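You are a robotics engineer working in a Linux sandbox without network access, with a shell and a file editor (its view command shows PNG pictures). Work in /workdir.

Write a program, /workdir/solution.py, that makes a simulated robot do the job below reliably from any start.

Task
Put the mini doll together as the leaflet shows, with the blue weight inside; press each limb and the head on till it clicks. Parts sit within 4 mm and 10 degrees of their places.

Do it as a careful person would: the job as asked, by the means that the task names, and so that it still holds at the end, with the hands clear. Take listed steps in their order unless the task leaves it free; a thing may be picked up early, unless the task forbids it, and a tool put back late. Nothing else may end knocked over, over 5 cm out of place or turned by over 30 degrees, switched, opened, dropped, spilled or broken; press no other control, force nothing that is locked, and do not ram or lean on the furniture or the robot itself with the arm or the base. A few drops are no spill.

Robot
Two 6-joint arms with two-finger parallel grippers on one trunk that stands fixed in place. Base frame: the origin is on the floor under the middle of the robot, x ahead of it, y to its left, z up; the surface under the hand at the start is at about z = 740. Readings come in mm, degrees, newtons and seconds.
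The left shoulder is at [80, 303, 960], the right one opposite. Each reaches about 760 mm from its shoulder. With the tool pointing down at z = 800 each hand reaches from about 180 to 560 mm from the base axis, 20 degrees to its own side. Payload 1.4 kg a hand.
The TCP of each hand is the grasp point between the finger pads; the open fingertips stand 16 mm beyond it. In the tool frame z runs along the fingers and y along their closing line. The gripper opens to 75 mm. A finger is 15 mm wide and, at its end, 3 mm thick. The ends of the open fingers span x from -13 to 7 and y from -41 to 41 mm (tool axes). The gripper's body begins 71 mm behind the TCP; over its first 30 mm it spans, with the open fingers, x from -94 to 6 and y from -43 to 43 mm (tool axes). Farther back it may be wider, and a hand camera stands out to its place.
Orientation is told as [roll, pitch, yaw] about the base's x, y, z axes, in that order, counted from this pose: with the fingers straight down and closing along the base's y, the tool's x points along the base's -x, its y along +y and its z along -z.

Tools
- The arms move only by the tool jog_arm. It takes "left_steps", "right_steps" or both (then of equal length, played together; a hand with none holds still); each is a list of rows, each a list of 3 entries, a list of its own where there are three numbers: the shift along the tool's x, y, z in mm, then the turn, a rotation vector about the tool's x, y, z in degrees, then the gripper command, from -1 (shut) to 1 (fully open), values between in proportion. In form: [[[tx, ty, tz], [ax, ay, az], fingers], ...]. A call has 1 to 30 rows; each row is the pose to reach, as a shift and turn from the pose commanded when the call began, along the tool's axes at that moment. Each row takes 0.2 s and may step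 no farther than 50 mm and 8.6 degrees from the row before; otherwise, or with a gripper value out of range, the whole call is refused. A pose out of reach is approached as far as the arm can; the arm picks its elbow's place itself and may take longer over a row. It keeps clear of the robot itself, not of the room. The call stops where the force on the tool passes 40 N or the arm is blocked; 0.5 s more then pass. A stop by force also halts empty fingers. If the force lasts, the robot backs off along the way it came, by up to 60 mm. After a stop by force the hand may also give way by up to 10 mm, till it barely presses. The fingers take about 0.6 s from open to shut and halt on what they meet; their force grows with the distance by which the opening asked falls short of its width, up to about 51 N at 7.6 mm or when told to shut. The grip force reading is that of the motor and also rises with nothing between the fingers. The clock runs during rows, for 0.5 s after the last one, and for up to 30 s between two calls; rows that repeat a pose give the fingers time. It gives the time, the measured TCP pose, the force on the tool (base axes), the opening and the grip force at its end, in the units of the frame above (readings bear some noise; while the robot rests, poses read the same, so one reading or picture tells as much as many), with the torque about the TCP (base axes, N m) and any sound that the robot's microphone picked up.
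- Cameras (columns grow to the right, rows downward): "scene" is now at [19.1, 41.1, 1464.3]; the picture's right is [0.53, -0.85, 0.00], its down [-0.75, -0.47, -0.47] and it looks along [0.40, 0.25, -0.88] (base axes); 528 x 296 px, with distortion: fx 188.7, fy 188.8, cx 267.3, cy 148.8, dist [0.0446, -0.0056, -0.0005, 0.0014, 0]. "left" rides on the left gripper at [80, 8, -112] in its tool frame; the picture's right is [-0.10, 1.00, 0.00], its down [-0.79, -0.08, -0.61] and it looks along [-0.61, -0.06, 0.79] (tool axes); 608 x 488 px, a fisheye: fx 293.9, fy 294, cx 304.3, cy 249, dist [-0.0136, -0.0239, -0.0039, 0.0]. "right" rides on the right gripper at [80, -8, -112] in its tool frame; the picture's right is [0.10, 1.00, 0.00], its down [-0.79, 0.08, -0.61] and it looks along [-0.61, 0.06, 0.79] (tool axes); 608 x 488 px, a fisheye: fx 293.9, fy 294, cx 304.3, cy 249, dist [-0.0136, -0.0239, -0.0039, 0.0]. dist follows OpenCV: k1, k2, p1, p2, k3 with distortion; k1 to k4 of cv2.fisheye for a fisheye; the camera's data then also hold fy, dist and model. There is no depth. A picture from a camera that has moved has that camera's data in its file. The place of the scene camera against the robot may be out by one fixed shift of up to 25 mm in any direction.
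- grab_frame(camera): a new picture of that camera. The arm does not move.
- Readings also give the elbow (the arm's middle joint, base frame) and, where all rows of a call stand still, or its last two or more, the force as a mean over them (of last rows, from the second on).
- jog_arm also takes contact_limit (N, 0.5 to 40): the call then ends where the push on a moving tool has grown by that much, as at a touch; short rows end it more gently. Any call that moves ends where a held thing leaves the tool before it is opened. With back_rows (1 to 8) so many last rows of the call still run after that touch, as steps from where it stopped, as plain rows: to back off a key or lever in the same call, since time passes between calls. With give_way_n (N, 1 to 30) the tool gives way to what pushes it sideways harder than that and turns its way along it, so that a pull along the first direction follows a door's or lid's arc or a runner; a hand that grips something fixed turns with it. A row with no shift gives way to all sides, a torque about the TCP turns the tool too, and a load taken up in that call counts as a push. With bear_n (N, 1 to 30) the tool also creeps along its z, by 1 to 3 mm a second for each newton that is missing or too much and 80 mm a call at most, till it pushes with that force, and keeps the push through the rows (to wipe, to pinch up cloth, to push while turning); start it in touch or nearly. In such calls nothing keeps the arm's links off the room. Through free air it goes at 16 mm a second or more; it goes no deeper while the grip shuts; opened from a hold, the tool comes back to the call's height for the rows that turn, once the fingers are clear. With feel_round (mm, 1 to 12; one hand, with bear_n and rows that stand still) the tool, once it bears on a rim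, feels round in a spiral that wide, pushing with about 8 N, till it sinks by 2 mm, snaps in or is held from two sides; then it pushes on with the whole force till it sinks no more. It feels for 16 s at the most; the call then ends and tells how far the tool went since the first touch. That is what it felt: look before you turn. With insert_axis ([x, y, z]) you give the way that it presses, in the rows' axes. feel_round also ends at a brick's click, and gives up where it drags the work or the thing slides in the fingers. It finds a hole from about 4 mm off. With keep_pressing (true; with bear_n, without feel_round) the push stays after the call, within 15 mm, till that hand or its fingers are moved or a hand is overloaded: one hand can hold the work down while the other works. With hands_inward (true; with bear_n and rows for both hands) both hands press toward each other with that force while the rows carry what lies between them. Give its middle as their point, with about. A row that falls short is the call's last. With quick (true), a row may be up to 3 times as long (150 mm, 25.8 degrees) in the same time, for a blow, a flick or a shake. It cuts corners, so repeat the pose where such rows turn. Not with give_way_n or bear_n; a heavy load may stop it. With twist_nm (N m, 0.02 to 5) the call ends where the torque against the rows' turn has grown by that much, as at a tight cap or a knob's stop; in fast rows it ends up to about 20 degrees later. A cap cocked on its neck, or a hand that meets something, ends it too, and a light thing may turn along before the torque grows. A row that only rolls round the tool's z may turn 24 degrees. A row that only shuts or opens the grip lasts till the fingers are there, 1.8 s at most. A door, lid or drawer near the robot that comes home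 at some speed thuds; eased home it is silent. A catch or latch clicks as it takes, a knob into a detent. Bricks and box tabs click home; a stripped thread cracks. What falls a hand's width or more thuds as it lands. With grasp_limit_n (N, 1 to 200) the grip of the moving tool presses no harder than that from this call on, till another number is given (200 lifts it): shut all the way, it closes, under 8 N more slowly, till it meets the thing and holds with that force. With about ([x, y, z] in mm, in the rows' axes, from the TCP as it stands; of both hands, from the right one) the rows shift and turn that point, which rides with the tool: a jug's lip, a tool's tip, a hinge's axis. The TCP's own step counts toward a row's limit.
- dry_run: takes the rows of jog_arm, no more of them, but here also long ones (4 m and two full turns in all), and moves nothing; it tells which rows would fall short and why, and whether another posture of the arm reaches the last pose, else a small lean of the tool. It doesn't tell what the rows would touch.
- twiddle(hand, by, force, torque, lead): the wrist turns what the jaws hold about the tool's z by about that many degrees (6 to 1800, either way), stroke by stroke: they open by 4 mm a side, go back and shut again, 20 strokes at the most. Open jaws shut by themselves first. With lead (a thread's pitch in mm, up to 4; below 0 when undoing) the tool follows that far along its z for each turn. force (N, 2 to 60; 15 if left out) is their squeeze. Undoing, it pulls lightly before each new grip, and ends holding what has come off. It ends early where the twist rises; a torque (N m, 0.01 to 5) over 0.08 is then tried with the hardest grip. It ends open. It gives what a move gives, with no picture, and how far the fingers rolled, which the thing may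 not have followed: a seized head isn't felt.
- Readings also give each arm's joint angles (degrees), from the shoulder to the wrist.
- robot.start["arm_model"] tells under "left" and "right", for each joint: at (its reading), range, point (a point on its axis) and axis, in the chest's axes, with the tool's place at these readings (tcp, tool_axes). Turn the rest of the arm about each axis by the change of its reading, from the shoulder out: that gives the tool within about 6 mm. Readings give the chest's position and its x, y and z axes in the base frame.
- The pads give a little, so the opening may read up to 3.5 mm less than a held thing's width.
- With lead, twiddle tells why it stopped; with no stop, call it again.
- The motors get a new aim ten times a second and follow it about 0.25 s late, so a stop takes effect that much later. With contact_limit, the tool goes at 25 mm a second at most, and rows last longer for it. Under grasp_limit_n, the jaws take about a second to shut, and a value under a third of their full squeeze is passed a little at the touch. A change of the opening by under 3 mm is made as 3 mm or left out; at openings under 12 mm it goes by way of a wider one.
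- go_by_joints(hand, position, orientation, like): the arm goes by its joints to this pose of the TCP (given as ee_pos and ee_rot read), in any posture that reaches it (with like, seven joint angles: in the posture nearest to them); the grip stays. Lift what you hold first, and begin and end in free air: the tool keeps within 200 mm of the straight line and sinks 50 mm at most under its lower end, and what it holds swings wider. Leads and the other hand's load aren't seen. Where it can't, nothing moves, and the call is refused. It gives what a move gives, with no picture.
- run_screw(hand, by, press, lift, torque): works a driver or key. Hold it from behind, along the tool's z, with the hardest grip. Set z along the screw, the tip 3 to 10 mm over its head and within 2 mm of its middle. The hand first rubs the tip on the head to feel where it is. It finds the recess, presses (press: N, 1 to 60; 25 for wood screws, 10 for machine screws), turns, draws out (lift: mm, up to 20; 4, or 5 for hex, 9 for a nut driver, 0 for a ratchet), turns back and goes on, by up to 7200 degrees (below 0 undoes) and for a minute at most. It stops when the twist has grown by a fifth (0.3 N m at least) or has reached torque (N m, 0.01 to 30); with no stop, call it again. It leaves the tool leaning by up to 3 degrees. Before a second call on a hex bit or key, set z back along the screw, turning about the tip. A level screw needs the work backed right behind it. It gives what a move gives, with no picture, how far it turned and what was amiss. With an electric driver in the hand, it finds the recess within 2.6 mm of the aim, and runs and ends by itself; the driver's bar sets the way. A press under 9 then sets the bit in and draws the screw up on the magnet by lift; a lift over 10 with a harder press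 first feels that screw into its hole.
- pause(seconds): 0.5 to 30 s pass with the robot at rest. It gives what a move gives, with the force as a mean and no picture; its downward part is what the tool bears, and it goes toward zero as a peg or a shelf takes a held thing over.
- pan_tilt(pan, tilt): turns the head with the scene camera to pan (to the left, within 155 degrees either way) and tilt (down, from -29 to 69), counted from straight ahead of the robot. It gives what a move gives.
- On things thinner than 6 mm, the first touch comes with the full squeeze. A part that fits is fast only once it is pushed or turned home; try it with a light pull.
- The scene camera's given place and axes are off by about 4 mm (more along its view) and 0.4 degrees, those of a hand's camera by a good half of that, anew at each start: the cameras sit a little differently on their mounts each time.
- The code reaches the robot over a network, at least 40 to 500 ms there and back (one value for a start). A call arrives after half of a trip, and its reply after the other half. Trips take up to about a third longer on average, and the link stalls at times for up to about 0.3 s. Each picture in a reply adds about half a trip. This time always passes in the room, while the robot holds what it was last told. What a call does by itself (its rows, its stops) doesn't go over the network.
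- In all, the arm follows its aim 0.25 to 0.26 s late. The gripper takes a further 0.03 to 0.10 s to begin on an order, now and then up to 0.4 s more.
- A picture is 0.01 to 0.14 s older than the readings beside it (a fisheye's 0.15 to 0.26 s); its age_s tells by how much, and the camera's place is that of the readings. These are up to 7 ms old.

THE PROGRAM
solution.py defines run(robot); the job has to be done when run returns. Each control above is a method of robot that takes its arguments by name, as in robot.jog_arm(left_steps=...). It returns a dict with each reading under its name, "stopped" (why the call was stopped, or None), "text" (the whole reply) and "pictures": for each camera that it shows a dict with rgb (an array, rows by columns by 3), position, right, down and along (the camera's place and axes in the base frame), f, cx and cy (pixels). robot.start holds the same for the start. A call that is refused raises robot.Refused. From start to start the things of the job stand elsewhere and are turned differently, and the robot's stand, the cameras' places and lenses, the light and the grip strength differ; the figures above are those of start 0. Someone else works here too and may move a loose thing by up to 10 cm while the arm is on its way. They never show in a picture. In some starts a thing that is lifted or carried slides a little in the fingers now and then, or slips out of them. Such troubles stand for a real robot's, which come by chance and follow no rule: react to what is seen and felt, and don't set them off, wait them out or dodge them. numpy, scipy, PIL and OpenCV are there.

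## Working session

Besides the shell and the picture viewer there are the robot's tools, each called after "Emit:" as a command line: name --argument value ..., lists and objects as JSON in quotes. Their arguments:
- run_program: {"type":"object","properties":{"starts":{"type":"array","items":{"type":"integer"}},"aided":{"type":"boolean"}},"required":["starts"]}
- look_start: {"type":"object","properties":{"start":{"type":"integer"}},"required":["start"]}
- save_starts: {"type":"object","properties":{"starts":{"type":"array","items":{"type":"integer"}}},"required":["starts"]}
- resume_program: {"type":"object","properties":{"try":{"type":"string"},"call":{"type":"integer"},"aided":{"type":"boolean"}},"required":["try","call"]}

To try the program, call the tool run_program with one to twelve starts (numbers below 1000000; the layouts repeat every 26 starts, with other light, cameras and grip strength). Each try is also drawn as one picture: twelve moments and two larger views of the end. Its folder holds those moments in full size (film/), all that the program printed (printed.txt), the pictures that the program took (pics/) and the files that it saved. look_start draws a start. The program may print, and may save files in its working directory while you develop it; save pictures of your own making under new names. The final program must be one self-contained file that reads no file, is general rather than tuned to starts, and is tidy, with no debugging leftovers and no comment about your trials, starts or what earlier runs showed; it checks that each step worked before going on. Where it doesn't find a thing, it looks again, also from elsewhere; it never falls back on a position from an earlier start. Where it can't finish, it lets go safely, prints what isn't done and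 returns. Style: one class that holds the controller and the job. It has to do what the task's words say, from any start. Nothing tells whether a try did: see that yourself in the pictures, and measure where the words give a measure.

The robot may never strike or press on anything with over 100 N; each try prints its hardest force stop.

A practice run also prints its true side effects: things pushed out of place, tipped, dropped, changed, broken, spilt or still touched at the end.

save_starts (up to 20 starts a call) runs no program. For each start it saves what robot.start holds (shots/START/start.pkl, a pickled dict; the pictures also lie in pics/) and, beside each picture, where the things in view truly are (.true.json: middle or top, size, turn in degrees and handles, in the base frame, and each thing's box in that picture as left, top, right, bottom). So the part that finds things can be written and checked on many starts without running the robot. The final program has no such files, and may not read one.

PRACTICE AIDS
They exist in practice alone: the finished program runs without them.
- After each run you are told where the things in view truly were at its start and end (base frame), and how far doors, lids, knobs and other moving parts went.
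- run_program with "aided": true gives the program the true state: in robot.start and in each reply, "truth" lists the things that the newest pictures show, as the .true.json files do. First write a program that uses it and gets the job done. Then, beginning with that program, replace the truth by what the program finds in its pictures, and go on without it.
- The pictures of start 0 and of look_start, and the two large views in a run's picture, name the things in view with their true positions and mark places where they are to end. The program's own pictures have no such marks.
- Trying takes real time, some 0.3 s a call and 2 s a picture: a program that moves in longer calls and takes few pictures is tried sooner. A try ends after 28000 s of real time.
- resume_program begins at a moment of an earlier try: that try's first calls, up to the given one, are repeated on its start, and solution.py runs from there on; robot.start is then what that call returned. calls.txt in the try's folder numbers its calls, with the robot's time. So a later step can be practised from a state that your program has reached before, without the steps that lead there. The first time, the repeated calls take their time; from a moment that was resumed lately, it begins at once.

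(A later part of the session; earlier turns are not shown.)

View /workdir/tmp/a.png

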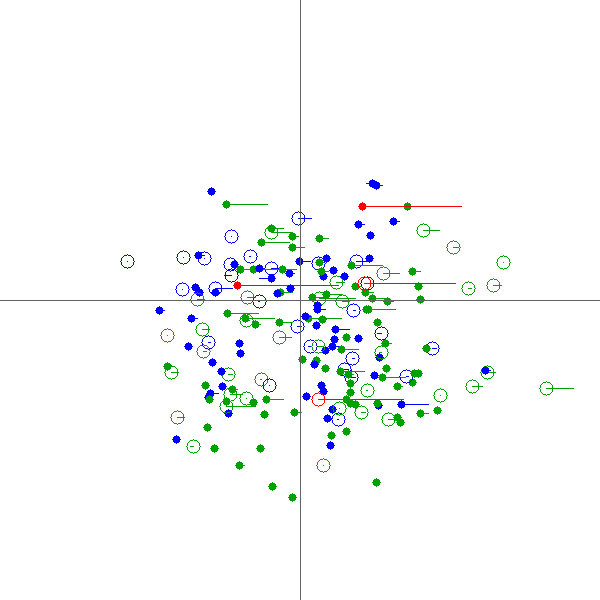

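```bash
cd /workdir; ls; wc -l src/*.py; cat build.sh; cat src/a_geometry.py src/b_models.py src/d_plan.py
```

```text
__pycache__
build.sh
dbg
dev
old
pics
resume.sh
runs
shots
solution.py
src
start0
tmp
   219 src/a_geometry.py
   211 src/b_models.py
   313 src/c_vision.py
   195 src/d_plan.py
    37 src/e12.py
    74 src/e9.py
   522 src/k_core.py
   229 src/l_room.py
   321 src/m_plan.py
   293 src/n_skills.py
    94 src/o_run.py
   123 src/x_dev.py
    16 src/x_e.py
    16 src/x_s.py
    37 src/x_sab.py
    37 src/x_soo.py
     3 src/z_blob.py
  2740 total
#!/bin/sh
cd /workdir/src; cat [a-w]_*.py "$@" > ../solution.py
"""Puts the mini doll together: weight, legs, arms, head and soother.

Millimetres, degrees and newtons throughout. A pose is a 4 x 4 matrix, a twist
is a shift followed by a rotation vector.
"""
from types import SimpleNamespace

import cv2
import numpy as np
from scipy import ndimage
from scipy.interpolate import PchipInterpolator
from scipy.spatial import ConvexHull

RAD = np.pi / 180
TABLE = 740.0
UP = np.array([0.0, 0.0, 1.0])


class Record(SimpleNamespace):
    """Plain data that equals only itself."""
    __eq__, __ne__, __hash__ = object.__eq__, object.__ne__, object.__hash__


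# ------------------------------------------------------------------ geometry

def norm(v):
    return np.linalg.norm(v, axis=-1)


def unit(v):
    return np.asarray(v, float) / (norm(v)[..., None] + 1e-12)


def wrap(angle):
    return (angle + 180) % 360 - 180


def azimuth(v):
    return np.arctan2(v[..., 1], v[..., 0]) / RAD


def turn(axis, angle):
    """Pose(s) of a rotation about the x (0), y (1) or z (2) axis."""
    angle = np.asarray(angle, float) * RAD
    i, j = (axis + 1) % 3, (axis + 2) % 3
    m = np.zeros(angle.shape + (4, 4))
    m[..., axis, axis] = m[..., 3, 3] = 1
    m[..., i, i] = m[..., j, j] = np.cos(angle)
    m[..., j, i] = np.sin(angle)
    m[..., i, j] = -np.sin(angle)
    return m


def shift(*p):
    """Pose(s) of a shift, given as one vector or as x, y, z."""
    p = np.asarray(p[0], float) if len(p) == 1 else np.stack(np.broadcast_arrays(*p), -1)
    m = np.zeros(p.shape[:-1] + (4, 4)) + np.eye(4)
    m[..., :3, 3] = p
    return m


def raised(m, height):
    return shift(0, 0, height) @ m


def inverse(m):
    return np.linalg.inv(m)


def apply(m, p):
    return np.asarray(p, float) @ np.swapaxes(m[..., :3, :3], -1, -2) + (
        m[..., None, :3, 3] if np.ndim(p) > 1 else m[..., :3, 3])


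def moved_balls(m, balls):
    """Balls, as rows of x, y, z and radius, at the pose(s) m."""
    centres = apply(m, balls[..., :3])
    return np.concatenate([centres, np.broadcast_to(balls[..., 3:], centres.shape[:-1] + (1,))], -1)


def pose_of(twist):
    m = shift(twist[:3])
    m[:3, :3] = cv2.Rodrigues(np.asarray(twist[3:], float) * RAD)[0]
    return m


def twist_of(m):
    return np.r_[m[:3, 3], cv2.Rodrigues(m[:3, :3].copy())[0].ravel() / RAD]


def about(centre, twist):
    """Pose that shifts a point and turns about it."""
    return shift(centre) @ pose_of(twist) @ shift(-np.asarray(centre))


def twist_about(centre, m):
    return twist_of(shift(-np.asarray(centre)) @ m @ shift(centre))


def adjoint(m):
    """Takes twists from the frame m to the frame in which m is given."""
    a = np.zeros((6, 6))
    a[:3, :3] = a[3:, 3:] = m[:3, :3]
    a[:3, 3:] = np.cross(m[:3, 3], m[:3, :3].T).T * RAD
    return a


def between(a, b, n):
    """n poses on the straight way from a to b, ending at b."""
    step = twist_of(inverse(a) @ b)
    return np.array([a @ pose_of(step * k / n) for k in range(1, n + 1)])


# ------------------------------------------------------------------ the arms

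SIDE = {"left": 1, "right": -1}
DOWN = np.diag([-1.0, 1.0, -1.0, 1.0])
JOINT_LOW = np.array([-148, -88, 33, -88, 2, -118.0])
JOINT_HIGH = np.array([173, 118, 175, 88, 178, 118.0])
STIFFNESS = np.array([80, 80, 80, 10, 10, 10.0]) * RAD     # N m per degree
DEAD_BAND = np.array([0.25, 0.5, 0.45, 0.35, 0.42, 0.33])     # lag of a joint by friction
WRIST_TO_TCP = np.array([44, 0, 166.3])
LEVER = np.array([4.19, 0, -0.3])     # the readings make up by so many mm for a degree of error in the wrist's pitch
OPEN, REACH = 75.0, 760.0
FINGERS, HAND = 44, 69                                     # so many balls cover the fingers, and the whole hand
STAND = np.array([[-300, -428, 800], [165, 428, 872.0]])   # the plate that carries the arms


def tool_pose(point, tilt, heading):
    """Fingers down, tilted towards the heading, closing level across it."""
    return shift(point) @ turn(2, heading) @ turn(1, -np.asarray(tilt)) @ DOWN


def links(hand, q):
    """Frames of the six joints and of the tool."""
    s, q = SIDE[hand], np.moveaxis(np.asarray(q, float), -1, 0)
    frames = [shift(60, 300 * s, 960) @ turn(2, -s * q[0])]
    for step in (shift(20, 0, 0) @ turn(1, q[1]), shift(0, 0, 264) @ turn(1, q[2] - 90),
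                 shift(245, 0, 60) @ turn(1, q[3] - 90),
                 shift(0, 0, -74) @ turn(0, s * (q[4] - 90)), turn(2, s * q[5]),
                 DOWN @ shift(WRIST_TO_TCP)):
        frames.append(frames[-1] @ step)
    return frames


def forward(hand, q):
    return links(hand, q)[-1]


def joint_twists(hand, q):
    """Twist about the base's origin of a degree of each joint, as columns."""
    s = SIDE[hand]
    frames = links(hand, q)
    axes = np.array([f[:3, i] * sign for f, i, sign in
                     zip(frames, (2, 1, 1, 1, 0, 2), (-s, 1, 1, 1, s, s))])
    points = np.array([f[:3, 3] for f in frames[:6]])
    return np.hstack([np.cross(points, axes) * RAD, axes]).T


def backward(hand, tool):
    """Joint angles for the tool pose(s); out of reach, the elbow comes out below its limit."""
    s = SIDE[hand]
    wrist = apply(tool, -WRIST_TO_TCP) - [60, 300 * s, 960]
    swing = azimuth(wrist)
    r = turn(2, -swing) @ tool @ DOWN
    pitch = np.arctan2(r[..., 0, 2], r[..., 2, 2])
    x = np.hypot(wrist[..., 0], wrist[..., 1]) + 74 * np.sin(pitch) - 20
    z = wrist[..., 2] + 74 * np.cos(pitch)
    upper, lower = 264, np.hypot(245, 60)
    bend = np.arccos(np.clip((x * x + z * z - upper ** 2 - lower ** 2) / (2 * upper * lower), -1, 1))
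    q2 = (np.arctan2(x, z) - np.arctan2(lower * np.sin(bend), upper + lower * np.cos(bend))) / RAD
    q3 = (bend + np.arctan2(60, 245)) / RAD
    return np.stack([-s * swing, q2, q3, wrap(pitch / RAD - q2 - q3 + 180),
                     90 - s * np.arcsin(np.clip(r[..., 1, 2], -1, 1)) / RAD,
                     s * np.arctan2(r[..., 1, 0], r[..., 1, 1]) / RAD], -1)


def joint_drift(hand, q, way):
    """Change of the joints that would shift the tool by way, if all stayed linear; it is damped at full stretch."""
    q = np.clip(q, (-170, -90, 19, -120, 15, -170), (175, 130, 180, 120, 165, 170))
    q[..., 2] += 24 / (q[..., 2] - 13.8)
    return 100 * (backward(hand, shift(way / 100) @ forward(hand, q)) - q)


def joint_margin(q):
    return np.minimum(q - JOINT_LOW, JOINT_HIGH - q).min(-1)


def hand_balls(opening):
    """Balls (x, y, z, radius) in the tool frame that cover the hand; the fingers come first."""
    finger = [(4, 1.5, 12.5, 3.6), (3, 2, 7, 4.2), (-2, 2, 7, 4.2), (2.5, 2.5, 0, 4.8), (-6, 2.5, 0, 5.5),
              (2, 3, -9, 5.5), (-6, 3, -9, 6), (-14, 3, -9, 6), (1, 4.5, -20, 7), (-11, 4.5, -20, 7.5),
              (-22, 4, -20, 7), (-1, 7, -33, 9), (-17, 7, -33, 10), (-33, 6, -33, 9), (-3, 11, -50, 12),
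              (-24, 11, -50, 13), (-46, 9, -48, 11), (-66, 9, -56, 10), (-86, 9, -62, 10),
              (-4, 11, -65, 11), (-26, 11, -65, 12), (-48, 11, -65, 12)]
    balls = [(x, s * (y + opening / 2), z, r) for s in (1, -1) for x, y, z, r in finger]
    balls += [(x, y, -80, 16) for x in (-8, -32, -56, -80) for y in (-32, -11, 11, 32)]
    balls += [(-44, 0, z, 33) for z in (-105, -135, -165)] + [(-85, 0, -103, 24)]
    balls += [(83, 0, -116, 22), (58, 0, -122, 11), (38, 0, -124, 11), (16, 0, -126, 12), (-4, 0, -128, 12)]
    return np.array(balls, float)


def arm_balls(hand, q):
    """Balls that cover the upper arm and the forearm."""
    joints = np.stack([frame[..., :3, 3] for frame in links(hand, q)[1:5]], -2)
    blend = np.array([np.interp(np.r_[0:2.01:0.25, 3], range(4), row) for row in np.eye(4)]).T
    centres = blend @ joints
    return np.concatenate([centres, np.full(centres.shape[:-1] + (1,), 42.0)], -1)


def hand_hulls(opening):
    """Planes of the convex pieces of the hand that can hide things, in the tool frame."""
    pieces = [[(x, y, z) for x in (-94, 8) for y in (-50, 50) for z in (-57, -95)],
              [(x, y, z) for x in (-80, -12) for y in (-32, 32) for z in (-95, -230)],
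              [(x, y, z) for x in (-20, 72) for y in (-10, 10) for z in (-115, -135)]]
    edge = [(8.5, 17.5, 4), (-2, 17.5, 4), (8.5, -10, 9), (8.5, -57, 25), (-68, -57, 22)]
    for s in (1, -1):
        pieces.append([(x, s * (opening / 2 + y), z) for x, z, thick in edge for y in (-1, thick)])
    return [ConvexHull(p).equations for p in pieces]


# ------------------------------------------------------- shapes of the parts
# The torso, head, weight and soother stand on their origin, with x to the doll's
# front. A limb has its origin in the mouth of its socket, x away from the torso.

SKIN, WHITE, HAIR, BLUE, TEAL, HOLE, DULL = range(1, 8)
VOXEL = 0.7


def smooth(rows, n):
    k = np.arange(len(rows))
    return PchipInterpolator(k, np.asarray(rows, float))(np.linspace(0, k[-1], n * k[-1] + 1))


def loft(centres, u, v, n):
    """Closed grid of points through rings with these centres and half axes."""
    a = np.arange(n)[:, None] * 2 * np.pi / n
    grid = centres[:, None] + (1 + (np.pi / n) ** 2 / 3) * (np.cos(a) * u[:, None] + np.sin(a) * v[:, None])
    ends = [centres[i] + (grid[i] - centres[i]) * 0.01 for i in (0, -1)]
    return np.concatenate([ends[0][None], grid, ends[1][None]])


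def lathe(rows, n):
    """Rings about z from rows of z, half x[, half y[, centre x]]."""
    rows = np.asarray(rows, float).T
    zero = 0 * rows[0]
    return loft(np.c_[rows[3] if len(rows) > 3 else zero, zero, rows[0]],
                np.c_[rows[1], zero, zero], np.c_[zero, rows[min(2, len(rows) - 1)], zero], n)


def egg(centre, radii, n=20):
    a = np.linspace(0.12, np.pi - 0.12, n // 2 + 1)
    return lathe(np.c_[-np.cos(a), np.sin(a)], n) * radii + centre


def stud(seat, radius):
    """A flat boss with its white peg."""
    rows = [(-10, radius), (-5, radius), (-2.5, radius), (-0.6, radius), (0, radius - 0.6),
            (0, 4.62), (2.4, 4.6), (4.8, 4.6), (7.1, 3.3)]
    return apply(seat @ turn(1, 90), lathe(rows, 28)), [SKIN] * 6 + [WHITE] * 4


HIP = {s: shift(24.55, 15.8 * s, 14.8) @ turn(2, 22.25 * s) for s in (1, -1)}
SHOULDER = {s: shift(2.94, 28.15 * s, 67.9) @ turn(2, 76.64 * s) for s in (1, -1)}


def torso_shape():
    nappy = smooth([(2, 22.83, 25.82), (9.9, 24.13, 27.95), (17.9, 24.79, 28.53),
                    (26.8, 25.75, 29.13), (35.68, 24.98, 28.96)], 3)
    chest = smooth([(35.98, 24.73, 28.31), (44.7, 24.11, 28.04), (55.6, 23.45, 27.19),
                    (66.5, 22.52, 26.55), (74.5, 21.98, 24.87), (80.4, 21.29, 22.99),
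                    (85.4, 18.1, 18.48), (88.4, 16.29, 16.03)], 3)
    neck = [(91.4, 13.73, 13.73), (94.3, 13.73, 13.73), (95.3, 12.22, 12.22), (95.3, 11.13, 11.13)]
    body = lathe(np.vstack([nappy, chest, neck]), 72)
    colours = [SKIN] + [WHITE] * len(nappy) + [SKIN] * (len(chest) + 3) + [HOLE]
    return ([(body, colours)] + [stud(seat, 12.24) for seat in HIP.values()]
            + [stud(seat, 10.26) for seat in SHOULDER.values()])


def leg_shape():
    rows = smooth([(0, 13.50, 13.62, 0), (6.90, 13.74, 13.82, 0), (14.71, 13.92, 13.83, -0.11),
                   (23.56, 13.63, 13.64, -0.14), (32.41, 12.20, 12.36, -0.80), (41.27, 11.16, 11.18, -2.11),
                   (49.19, 10.59, 10.64, -3), (57, 9.27, 9.35, -3.87), (64.91, 8.02, 8.02, -4.92),
                   (72.84, 7.09, 7.32, -5.84)], 4)
    shank = apply(turn(1, 90) @ turn(2, 180), lathe(np.vstack([(0, 4.80, 4.80, 0), rows]), 40))
    return [(shank, [HOLE] + [SKIN] * (len(rows) + 1)),
            (egg((74.51, 0, 3.28), (6.06, 8.77, 16.96), 56), SKIN),
            (egg((75.12, 0, 15.89), (2.97, 8.42, 3.89), 28), SKIN)]


def arm_shape(side):
    rows = smooth([(0, 0, 0, 10.65, 10.68, 0), (7.25, 0, 0, 10.73, 10.82, 0),
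                   (14.49, -0.09, 0.04, 10.97, 10.87, 2), (21.74, 0.67, 0.07, 10.52, 10.46, 12),
                   (29.2, 3.01, 0.11, 10.12, 9.94, 40), (29.61, 6.16, 0.24, 9.83, 9.68, 68),
                   (32.79, 18.63, 0.59, 8.42, 8.25, 78), (35.37, 27.95, 0.86, 7.46, 7.16, 80),
                   (36.46, 36.23, 1.29, 6.94, 6.67, 80), (36.36, 41.49, 1.44, 7.05, 8.04, 80)], 4)
    rows = np.vstack([(0, 0, 0, 4.8, 4.8, 0), rows])
    bend, zero = rows[:, 5] * RAD, 0 * rows[:, 0]
    limb = loft(rows[:, :3], np.c_[-np.sin(bend), np.cos(bend), zero] * rows[:, 3:4],
                np.c_[zero, zero, rows[:, 4]], 36)
    pieces = [(limb, [HOLE] + [SKIN] * len(rows)),
              (egg((36.41, 41.98, 1.39), (7.03, 8.98, 7.89)), SKIN),
              (egg((36.15, 48.15, 1.68), (5.22, 2.28, 9.05)), SKIN),
              (egg((31.09, 44.75, 2.11), (3.77, 2.57, 5.21)), SKIN)]
    return [(grid * [1, -side, 1], colour) for grid, colour in pieces]


def head_shape():
    ball = egg((0, 0, 0), (1, 1, 1), 72)
    x, y, z = np.moveaxis(ball, 2, 0)
    bulge = -0.16 * x * z - 0.55 * z * (1 - z * z) - 0.08 * x * y * y + 0.6 * z * y * y
    skull = ball * ((29.93, 27.18, 30.61) + bulge[..., None]) + (1.12, 0, 36.43)
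    pieces = [(lathe(np.c_[[0, 4, 8, 12, 17], np.linspace(17.72, 18.6, 5)], 48), SKIN), (skull, HAIR),
              (egg((9.14, 0, 22.37), (20.44, 22.37, 20.6), 48), SKIN),
              (egg((17.79, 0, 10.72), (6.76, 8.56, 8.96), 24), SKIN),
              (egg((28.52, 0, 27.36), (5.27, 4.53, 3.39), 16), SKIN),
              (egg((32.08, 0, 17.85), (2.96, 4.81, 2.63), 16), SKIN)]
    for s in (1, -1):
        pieces += [(egg((16.36, 10.66 * s, 21.24), (11.3, 10.26, 11.69), 24), SKIN),
                   (egg((0, 27 * s, 29.83), (4.78, 3.17, 7.06), 24), SKIN)]
    return pieces


def weight_shape():
    return [(lathe([(0, 9.4)] + [(z, 10.35) for z in np.linspace(1, 79.9, 21)] + [(80.9, 9.4)], 36), BLUE)]


def soother_shape():
    rows = [(0, 9.9), (0.6, 10.5), (2.3, 10.5), (2.9, 9.9), (3.1, 5.8), (8, 5.8), (13.6, 5.7), (15, 4.3)]
    return [(lathe(rows, 48), [DULL] * 2 + [TEAL] * 7)]


def mesh_edges(grid, colours):
    """Per edge: middle, the normals and colours of its two faces, length, way across it."""
    beside = np.roll(grid, -1, 1)
    normal = unit(np.cross(beside[1:] - grid[:-1], grid[1:] - beside[:-1]))
    centre = (grid[1:] + grid[:-1] + beside[1:] + beside[:-1]) / 4
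    normal *= np.sign(((centre - centre.mean((0, 1))) * normal).sum())
    along = [(grid[1:] + grid[:-1]) / 2, np.roll(normal, 1, 1), normal, colours, colours,
             norm(grid[1:] - grid[:-1]), centre - np.roll(centre, 1, 1)]
    around = [(grid + beside)[1:-1] / 2, normal[:-1], normal[1:], colours[:-1], colours[1:],
< truncated lines 376-401 >
...s = [np.concatenate(c) for c in zip(*[mesh_edges(*piece) for piece in pieces])]
    model = Record(**dict(zip(("point", "normal1", "normal2", "colour1", "colour2", "length", "across"), columns)))
    low, high = model.point.min(0), model.point.max(0)
    model.middle, model.corner = (low + high) / 2, low - 3
    model.radius = norm(model.point - model.middle).max() + 1
    model.voxels = np.zeros(np.ceil((high - low + 6) / VOXEL).astype(int), np.uint8)
    for piece in pieces:
        fill_voxels(model, *piece)
    model.balls = np.array(balls, float)
    solid = model.voxels > 0
    shell = np.random.default_rng(0).permutation(np.argwhere(solid & ~ndimage.binary_erosion(solid)))[:3500]
    model.cloud, model.cloud_colour = model.corner + VOXEL * (shell + 0.5), model.voxels[tuple(shell.T)]
    model.cloud_normal = -unit(np.stack(np.gradient(ndimage.gaussian_filter(solid * 1.0, 1.5)), -1)[tuple(shell.T)])
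    model.hull = model.point[ConvexHull(model.point).vertices]
    model.colour = {BLUE: BLUE, TEAL: TEAL}.get(model.colour1[-1], SKIN)
    return model


def build_models():
    pegs = [(*apply(seat, (2, 0, 0)), 6) for seat in (*HIP.values(), *SHOULDER.values())]
    models = {
        "torso": build_model(torso_shape(), [(0, y, z, r) for y in (-4, 4) for z, r in
                                             ((14, 25), (30, 26), (50, 24), (68, 22))] + [(0, 0, 85, 16)] + pegs),
        "leg": build_model(leg_shape(), [(6, 0, 0, 14), (21, 0, 0, 14), (36, 0, -1, 12), (49, 0, -3, 11),
                                         (61, 0, -4, 9), (73, 0, -4, 9), (74, 0, 11, 9)]),
        "head": build_model(head_shape(), [(1, 0, 36, 31), (0, 0, 8, 19), (16, 0, 20, 19)]),
        "weight": build_model(weight_shape(), [(0, 0, z, 11.5) for z in np.linspace(7, 74, 6)]),
        "soother": build_model(soother_shape(), [(0, 0, 2, 10), (0, 0, 10, 5.5)])}
    head = models["head"]
    head.cloud_colour[head.cloud @ [-0.62, 0, 0.78] < 24] = SKIN
    for name, s in SIDE.items():
        models[name + " arm"] = build_model(arm_shape(s), [
            (5, 0, 0, 11), (16, 0, 0, 11), (28, -3 * s, 0, 10.5), (32, -16 * s, 0, 9),
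            (35, -29 * s, 1, 8), (36, -42 * s, 1, 9)])
    for kind, model in models.items():
        model.up, model.long = REST[kind][2, :3], 0 if kind in LIMBS else 2
    return models


ROUND, LIMBS = ("weight", "soother"), ("leg", "left arm", "right arm")
REST = {"torso": np.eye(4), "head": np.eye(4), "weight": np.eye(4), "soother": np.eye(4), "leg": shift(0, 0, 13.6),
        **{name + " arm": shift(0, 0, 12.4) @ turn(1, 3.5) @ turn(0, 3.4 * s) for name, s in SIDE.items()}}
SPINS = turn(2, np.arange(0, 360, 15))
FALLEN = {"torso": turn(1, 94) @ SPINS, "head": turn(1, 97) @ SPINS, "weight": turn(1, [90]), "soother": turn(1, [113]),
          "leg": np.vstack([turn(1, 4) @ turn(0, [-90, -45, 45, 90]), turn(1, [-90])]),
          **{name + " arm": turn(1, [180, 58, 90, 122, -90]) @ turn(2, s * np.array([0, -7, -7, -7, -39]))
             for name, s in SIDE.items()}}


def ways_to_lie(kind, model, any_way):
    """Poses on a floor at z = 0, turned all round: as the part usually lies, and as it may after a fall."""
    usual = turn(2, np.arange(0, 360, 360 if kind in ROUND else 10)) @ REST[kind]
    fallen = raised(FALLEN[kind], -apply(FALLEN[kind], model.hull)[..., 2].min(1))
    fallen = (turn(2, np.arange(0, 360, 12))[:, None] @ fallen).reshape(-1, 4, 4)
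    return np.vstack([usual, fallen]) if any_way else usual


def way_of(model, pose):
    """How a part lies on the table, as a pose over the origin of a floor at z = 0."""
    return shift(*-apply(pose, model.middle)[:2], -TABLE) @ pose


def lies_as_usual(kind, pose):
    return pose[2, :3] @ REST[kind][2, :3] > np.cos(22 * RAD)


# ------------------------------------------------------ room, grasps and jobs

MAP_CORNER, MAP_CELL = np.array([-100.0, -900.0]), 10.0
MAP = np.dstack([np.moveaxis(np.indices((120, 180)), 0, 2) * MAP_CELL + MAP_CORNER, np.full((120, 180), TABLE)])
TALL = TABLE + 275      # whatever stands on the table and is no part is taken to reach so high


def map_room(shots, balls):
    """From pictures with their cameras' poses: distances to the edge of the bare table and to tall things."""
    votes = np.zeros((2,) + MAP.shape[:2])
    for camera, view in shots:
        points, things = apply(inverse(camera), MAP), moved_balls(inverse(camera), balls)
        uv = project(view, points)
        hidden = (norm(things[:, :3]) ** 2 - (unit(points) @ things[:, :3].T) ** 2 < (things[:, 3] + 10) ** 2).any(-1)
        hidden |= (box_gap(camera[:3, 3] + (MAP - camera[:3, 3]) * (1 - 110 / (camera[2, 3] - TABLE)), STAND) < 20)
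        weight = in_picture(view, uv, 4) * ~hidden * (1 - sample(view.dark, uv)) * (400 / norm(points)) ** 3
        votes += weight * (np.array([sample(view.ground, uv), sample(view.green, uv)]) - 0.5)
    under = (norm(MAP[..., None, :2] - balls[:, :2]) < balls[:, 3] + 25).any(-1)
    flat, bare = (ndimage.binary_closing((v > 0.02) | under, iterations=2) for v in votes)
    flat = ndimage.binary_opening(flat, iterations=2)
    top = np.zeros(flat.shape, np.uint8)
    if flat.any():
        cv2.fillConvexPoly(top, cv2.convexHull(np.argwhere(flat)[:, ::-1].astype(np.int32)), 1)
    tall = ndimage.binary_opening((top > 0) & ~flat & (votes[0] < 0), iterations=4)
    tall = ndimage.binary_dilation(tall, iterations=8, mask=~flat)
    tall[-1, -1] = True
    return Record(edge=ndimage.distance_transform_edt(bare) * MAP_CELL - 5, flat=flat,
                  tall=ndimage.distance_transform_edt(~tall) * MAP_CELL - 5)


def on_map(field, points):
    index = np.moveaxis((points[..., :2] - MAP_CORNER) / MAP_CELL, -1, 0)
    return ndimage.map_coordinates(field, index.reshape(2, -1), order=1, mode="nearest").reshape(index.shape[1:])


def box_gap(points, box):
    return norm(np.maximum(np.maximum(box[0] - points, points - box[1]), 0))


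def distance_to_arms(points):
    """Level distance to the nearer of the arms' first axes."""
    return np.hypot(points[..., 0] - 60, np.abs(points[..., 1]) - 300)


def stand_gap(balls):
    """Least gap of each set of balls, those of the arm apart, to the plate and the mounts that carry the arms."""
    centres, radii = balls[..., :3], balls[..., 3]
    plate = box_gap(np.maximum(centres, STAND[0] * UP - 1000 * (1 - UP)), STAND)
    mounts = distance_to_arms(centres) - 64
    gaps = np.minimum(plate, np.where(centres[..., 2] < 1000, mounts, np.inf)) - radii
    return np.where(radii < 40, gaps, np.inf).min(-1)


def ball_gaps(balls, others, from_above=False):
    """Least gap between each set of balls and each of the others; from above, also on the way down."""
    if balls.ndim > 2 and len(balls) > 1 and balls.size * len(others) > 2e6:
        return np.concatenate([ball_gaps(half, others, from_above) for half in np.array_split(balls, 2)])
    balls, others = balls.astype(np.float32), others.astype(np.float32)
    x, y, z = (balls[..., k, None] - others[:, k] for k in range(3))
    z = np.maximum(z, 0) if from_above else z
    return (np.sqrt(x * x + y * y + z * z) - balls[..., 3:]).min(-2) - others[:, 3]


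def arm_gaps(balls, others, from_above=False):
    """Least gap between the balls of two hands with their arms, which the robot keeps farther apart."""
    balls, others = (b + (0, 0, 0, 20) * (b[..., 3:] > 40) for b in (balls, others))
    return ball_gaps(balls, others, from_above).min(-1)


TILTS = np.r_[-32:41:8, 44:65:4, 72]
# For each kind: the opening, the point of the tool that takes it, how near the fingertips may come to
# the table, and lines through it that can be pinched (point, direction, whether it can be pressed on so).
HOLDS = {
    "torso": (OPEN, (-2, 0, 0), 3, [((0, 0, z), (0, 0, 1), True) for z in (44, 52, 60)]),
    "head": (OPEN, (0, 0, 6), 3, [((1, 0, 38), (0, 0, 1), True)]),
    "weight": (48, (1, 0, 9), 3, [((0, 0, 73), (0, 0, 1), True), ((0, 0, 42), (0, 0, 1), False)]),
    "soother": (32, (0.5, 0, 10), 6, [((0, 0, 11), (0, 0, 1), True)]),
    "leg": (50, (1, 0, 9), 3, [((44, 0, -2.4), (1, 0, 0), True), ((51, 0, -3.2), (1, 0, 0), True),
                               ((18, 0, 0), (1, 0, 0), False), ((63, 0, -4.5), (1, 0, 0), False)]),
    **{name + " arm": (42, (1, 0, 9), 3, [((x, 0, 0), (1, 0, 0), True) for x in (12, 15)] + [
        ((x, -y * s, 0.8), (0.2, -0.98 * s, 0), False) for x, y in ((33, 20), (36, 36))]) for name, s in SIDE.items()}}
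SETTLES = {"torso": 15, "head": 15, "weight": 6, "soother": 45, "leg": 18, "left arm": 84, "right arm": 84}
HAPHAZARD = 7


def grasps_of(kind, model, lying):
    """Tool poses, in its own frame, that take a part which lies so on the table; their costs; which are firm.

    For the sake of reach there are also makeshift grasps, askew or with the very tips.
    """
    opening, pinch, floor, lines = HOLDS[kind]
    if kind in ROUND and not lies_as_usual(kind, lying):
        floor, lines = 2, [((0, 0, 41 if kind == "weight" else 13.5), (0, 0, 1), kind == "soother")]
    tools, cost, firm = [], [], []
    for point, direction, is_firm in lines:
        direction = lying[:3, :3] @ direction
        if abs(direction[2]) < 0.7 and kind != "head":
            headings, skews = azimuth(direction) + np.array([0, 180]), (0, -15, 15)
        elif kind in ROUND + ("head",):
            headings, skews = azimuth(lying[:3, 0]) + np.arange(0, 360, 15), (0,)
        else:
            headings, skews = azimuth(lying[:3, 1 if kind == "torso" else 2]) + np.array([0, 180]), (0, -12, 12, 90)
        for skew in skews:
            for tips in (0, 3.5):
                makeshift = (abs(skew) > 12) + (tips > 0)
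                tilts = np.repeat(TILTS[TILTS > (30 if tips else -90)], len(headings))
                tools.append(tool_pose(apply(lying, point) + 0.5 * tips * UP, tilts, np.resize(headings + skew, len(tilts)))
                             @ shift(-np.array(pinch) - tips * UP))
                cost.append(0.3 * ((tilts - 24) / 40) ** 2 + 0.4 * makeshift + 0.15 * (not is_firm))
                firm.append(np.full(len(tilts), is_firm and not makeshift))
    tools, balls = np.concatenate(tools), hand_balls(opening)
    heights = apply(tools, balls[:, :3])[..., 2] - balls[:, 3] - TABLE
    lift = np.maximum(floor - heights[:, :FINGERS].min(1), 0)
    tools = inverse(lying) @ raised(tools, lift)
    free = (heights[:, FINGERS:].min(1) + lift > 4.5) & (ball_gaps(moved_balls(tools, balls), model.balls).min(1) > 1.5)
    if kind == "torso":
        free &= ball_gaps(moved_balls(tools, hand_balls(52)), model.balls[-4:]).min(1) > 0
    return Record(tools=tools[free], cost=np.concatenate(cost)[free], firm=np.concatenate(firm)[free])


def landings_of(kind, hull, grasps, rest):
    """For each grasp: the best tool pose for laying the part in this way, in the part's frame, and its cost.

    Where the hand can't hold it so, the part is tipped and settles by itself; from a cost of HAPHAZARD on it may not.
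    """
    balls = hand_balls(HOLDS[kind][0])
    ways = np.concatenate([np.broadcast_to(rest, (1,) + grasps.shape),
                           tool_pose((0, 0, 0), np.arange(-56, 73, 4), 0)[:, None] @ inverse(grasps)])
    turned = ways @ inverse(rest)
    yaw = np.arctan2(turned[..., 1, 0] - turned[..., 0, 1], turned[..., 0, 0] + turned[..., 1, 1]) / RAD
    ways = turn(2, -yaw) @ ways
    ways[..., :2, 3] = (apply(rest, hull.mean(0)) - ways[..., :3, :3] @ hull.mean(0))[..., :2]
    ways[..., 2, 3] = [-(up @ hull[::3].T).min(-1) for up in ways[..., 2, :3]]
    ways[0] = rest
    tipped = np.arccos(np.clip(turned[..., 2, 2], -1, 1)) / RAD
    settles = SETTLES[kind] if lies_as_usual(kind, rest) else 5
    cost = np.where(tipped < settles, 0.3 * (tipped > 0.1) + tipped / 25, HAPHAZARD + tipped / 90)
    tools = ways @ grasps
    heights = tools[..., 2, :3] @ balls[:, :3].T + tools[..., 2, 3:] - balls[:, 3]
    cost[(heights[..., :FINGERS].min(-1) < 1) | (heights[..., FINGERS:].min(-1) < 4)] = np.inf
    cost[(tools[..., 2, 2] > -0.25) | (tilt_of(tools) < -57)] = np.inf
    cost += 2 * np.clip(np.abs(tools[..., 2, 1]) - 0.2, 0, 1) + np.clip(-36 - tilt_of(tools), 0, 20) / 20
    return inverse(rest) @ tools[cost.argmin(0), np.arange(len(grasps))], cost.min(0)


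def tilt_of(tools):
    """How far the fingers lean from straight down; above 0 where the camera is underneath."""
    return np.arctan2(-tools[..., 2, 0], -tools[..., 2, 2]) / RAD


NECK = 95.3
RUN_UP = 24
MOUTH = shift(35.6, 0, 17.6) @ turn(1, 90)
ON_NECK = shift(0, 0, 87.4)


def lane_of(job, tools):
    """Tool poses at the seat and at the start of the way in, as far as that isn't just above."""
    return shift(np.outer(np.unique([0, max(job.entry + RUN_UP - 70 * job.out[2], 0)]), job.out))[:, None] @ tools


def list_jobs(models):
    """The leaflet's steps. Seats are in the torso's frame, and out is the way by which a part leaves its seat.

    A part enters so far before its seat, with so much play; sweep covers it on its way in. Samples are typical poses
    of the hand that brings it, and tilts the least and the best for that hand. Holds are the poses of the hand that
    steadies the doll meanwhile.
    """
    def fan(points, tilts, headings):
        return tool_pose(np.array(points)[:, None, None], np.array(tilts)[:, None], headings).reshape(-1, 4, 4)

    def from_above(kind, rank, seats, entry, z):
        return Record(kind=kind, rank=rank, seats=seats, out=UP, entry=entry, play=0.8, tilts=(-20, 16),
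                      samples=fan([(0, 0, z)], (8, 32), np.arange(0, 360, 60)), holds=None)

    def limb(kind, rank, seat, side, point, tilts):
        holds = fan([(0, 0, z) for z in (44, 52, 60)], (56, 62), side * np.array([79, 85, 90, 96])) @ shift(2, 0, -5)
        return Record(kind=kind, rank=rank, seats=seat[None], out=seat[:3, 0], entry=7.1, play=0.8, tilts=tilts,
                      samples=seat @ fan([point], (44, 48), 180), holds=holds, sample_holds=holds[[17, 18, 22]])

    behind_head = np.vstack([fan([(-38, 0, 120), (-35, 0, 137)], (32, 44, 56), s * np.array([90, 105, 120, 135]))
                             @ shift(-2, 39.5 * s, -7) for s in (1, -1)])
    jobs = [from_above("weight", 0, raised(SPINS, 24), NECK - 24, 125),
            *[limb("leg", 1, HIP[s], s, (53, 0, 5.5), (42, 56)) for s in (1, -1)],
            *[limb(name + " arm", 2, SHOULDER[s], s, (20, 0, 7), (42, 50)) for name, s in SIDE.items()],
            from_above("head", 3, ON_NECK[None], 7.9, 135),
            Record(kind="soother", rank=4, seats=ON_NECK @ MOUTH @ SPINS, out=np.array([1.0, 0, 0]), entry=4, play=1.6,
                   tilts=(-90, 60), samples=fan([(52, 0, 114)], [66], np.array([160, 180, 200])),
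                   holds=behind_head, sample_holds=behind_head[[9, 10, 33, 34]])]
    for job in jobs:
        way_in = shift(np.outer([0, job.entry + RUN_UP], job.out)) @ job.seats[0]
        job.sweep = moved_balls(way_in, models[job.kind].balls).reshape(-1, 4)
    return jobs
```

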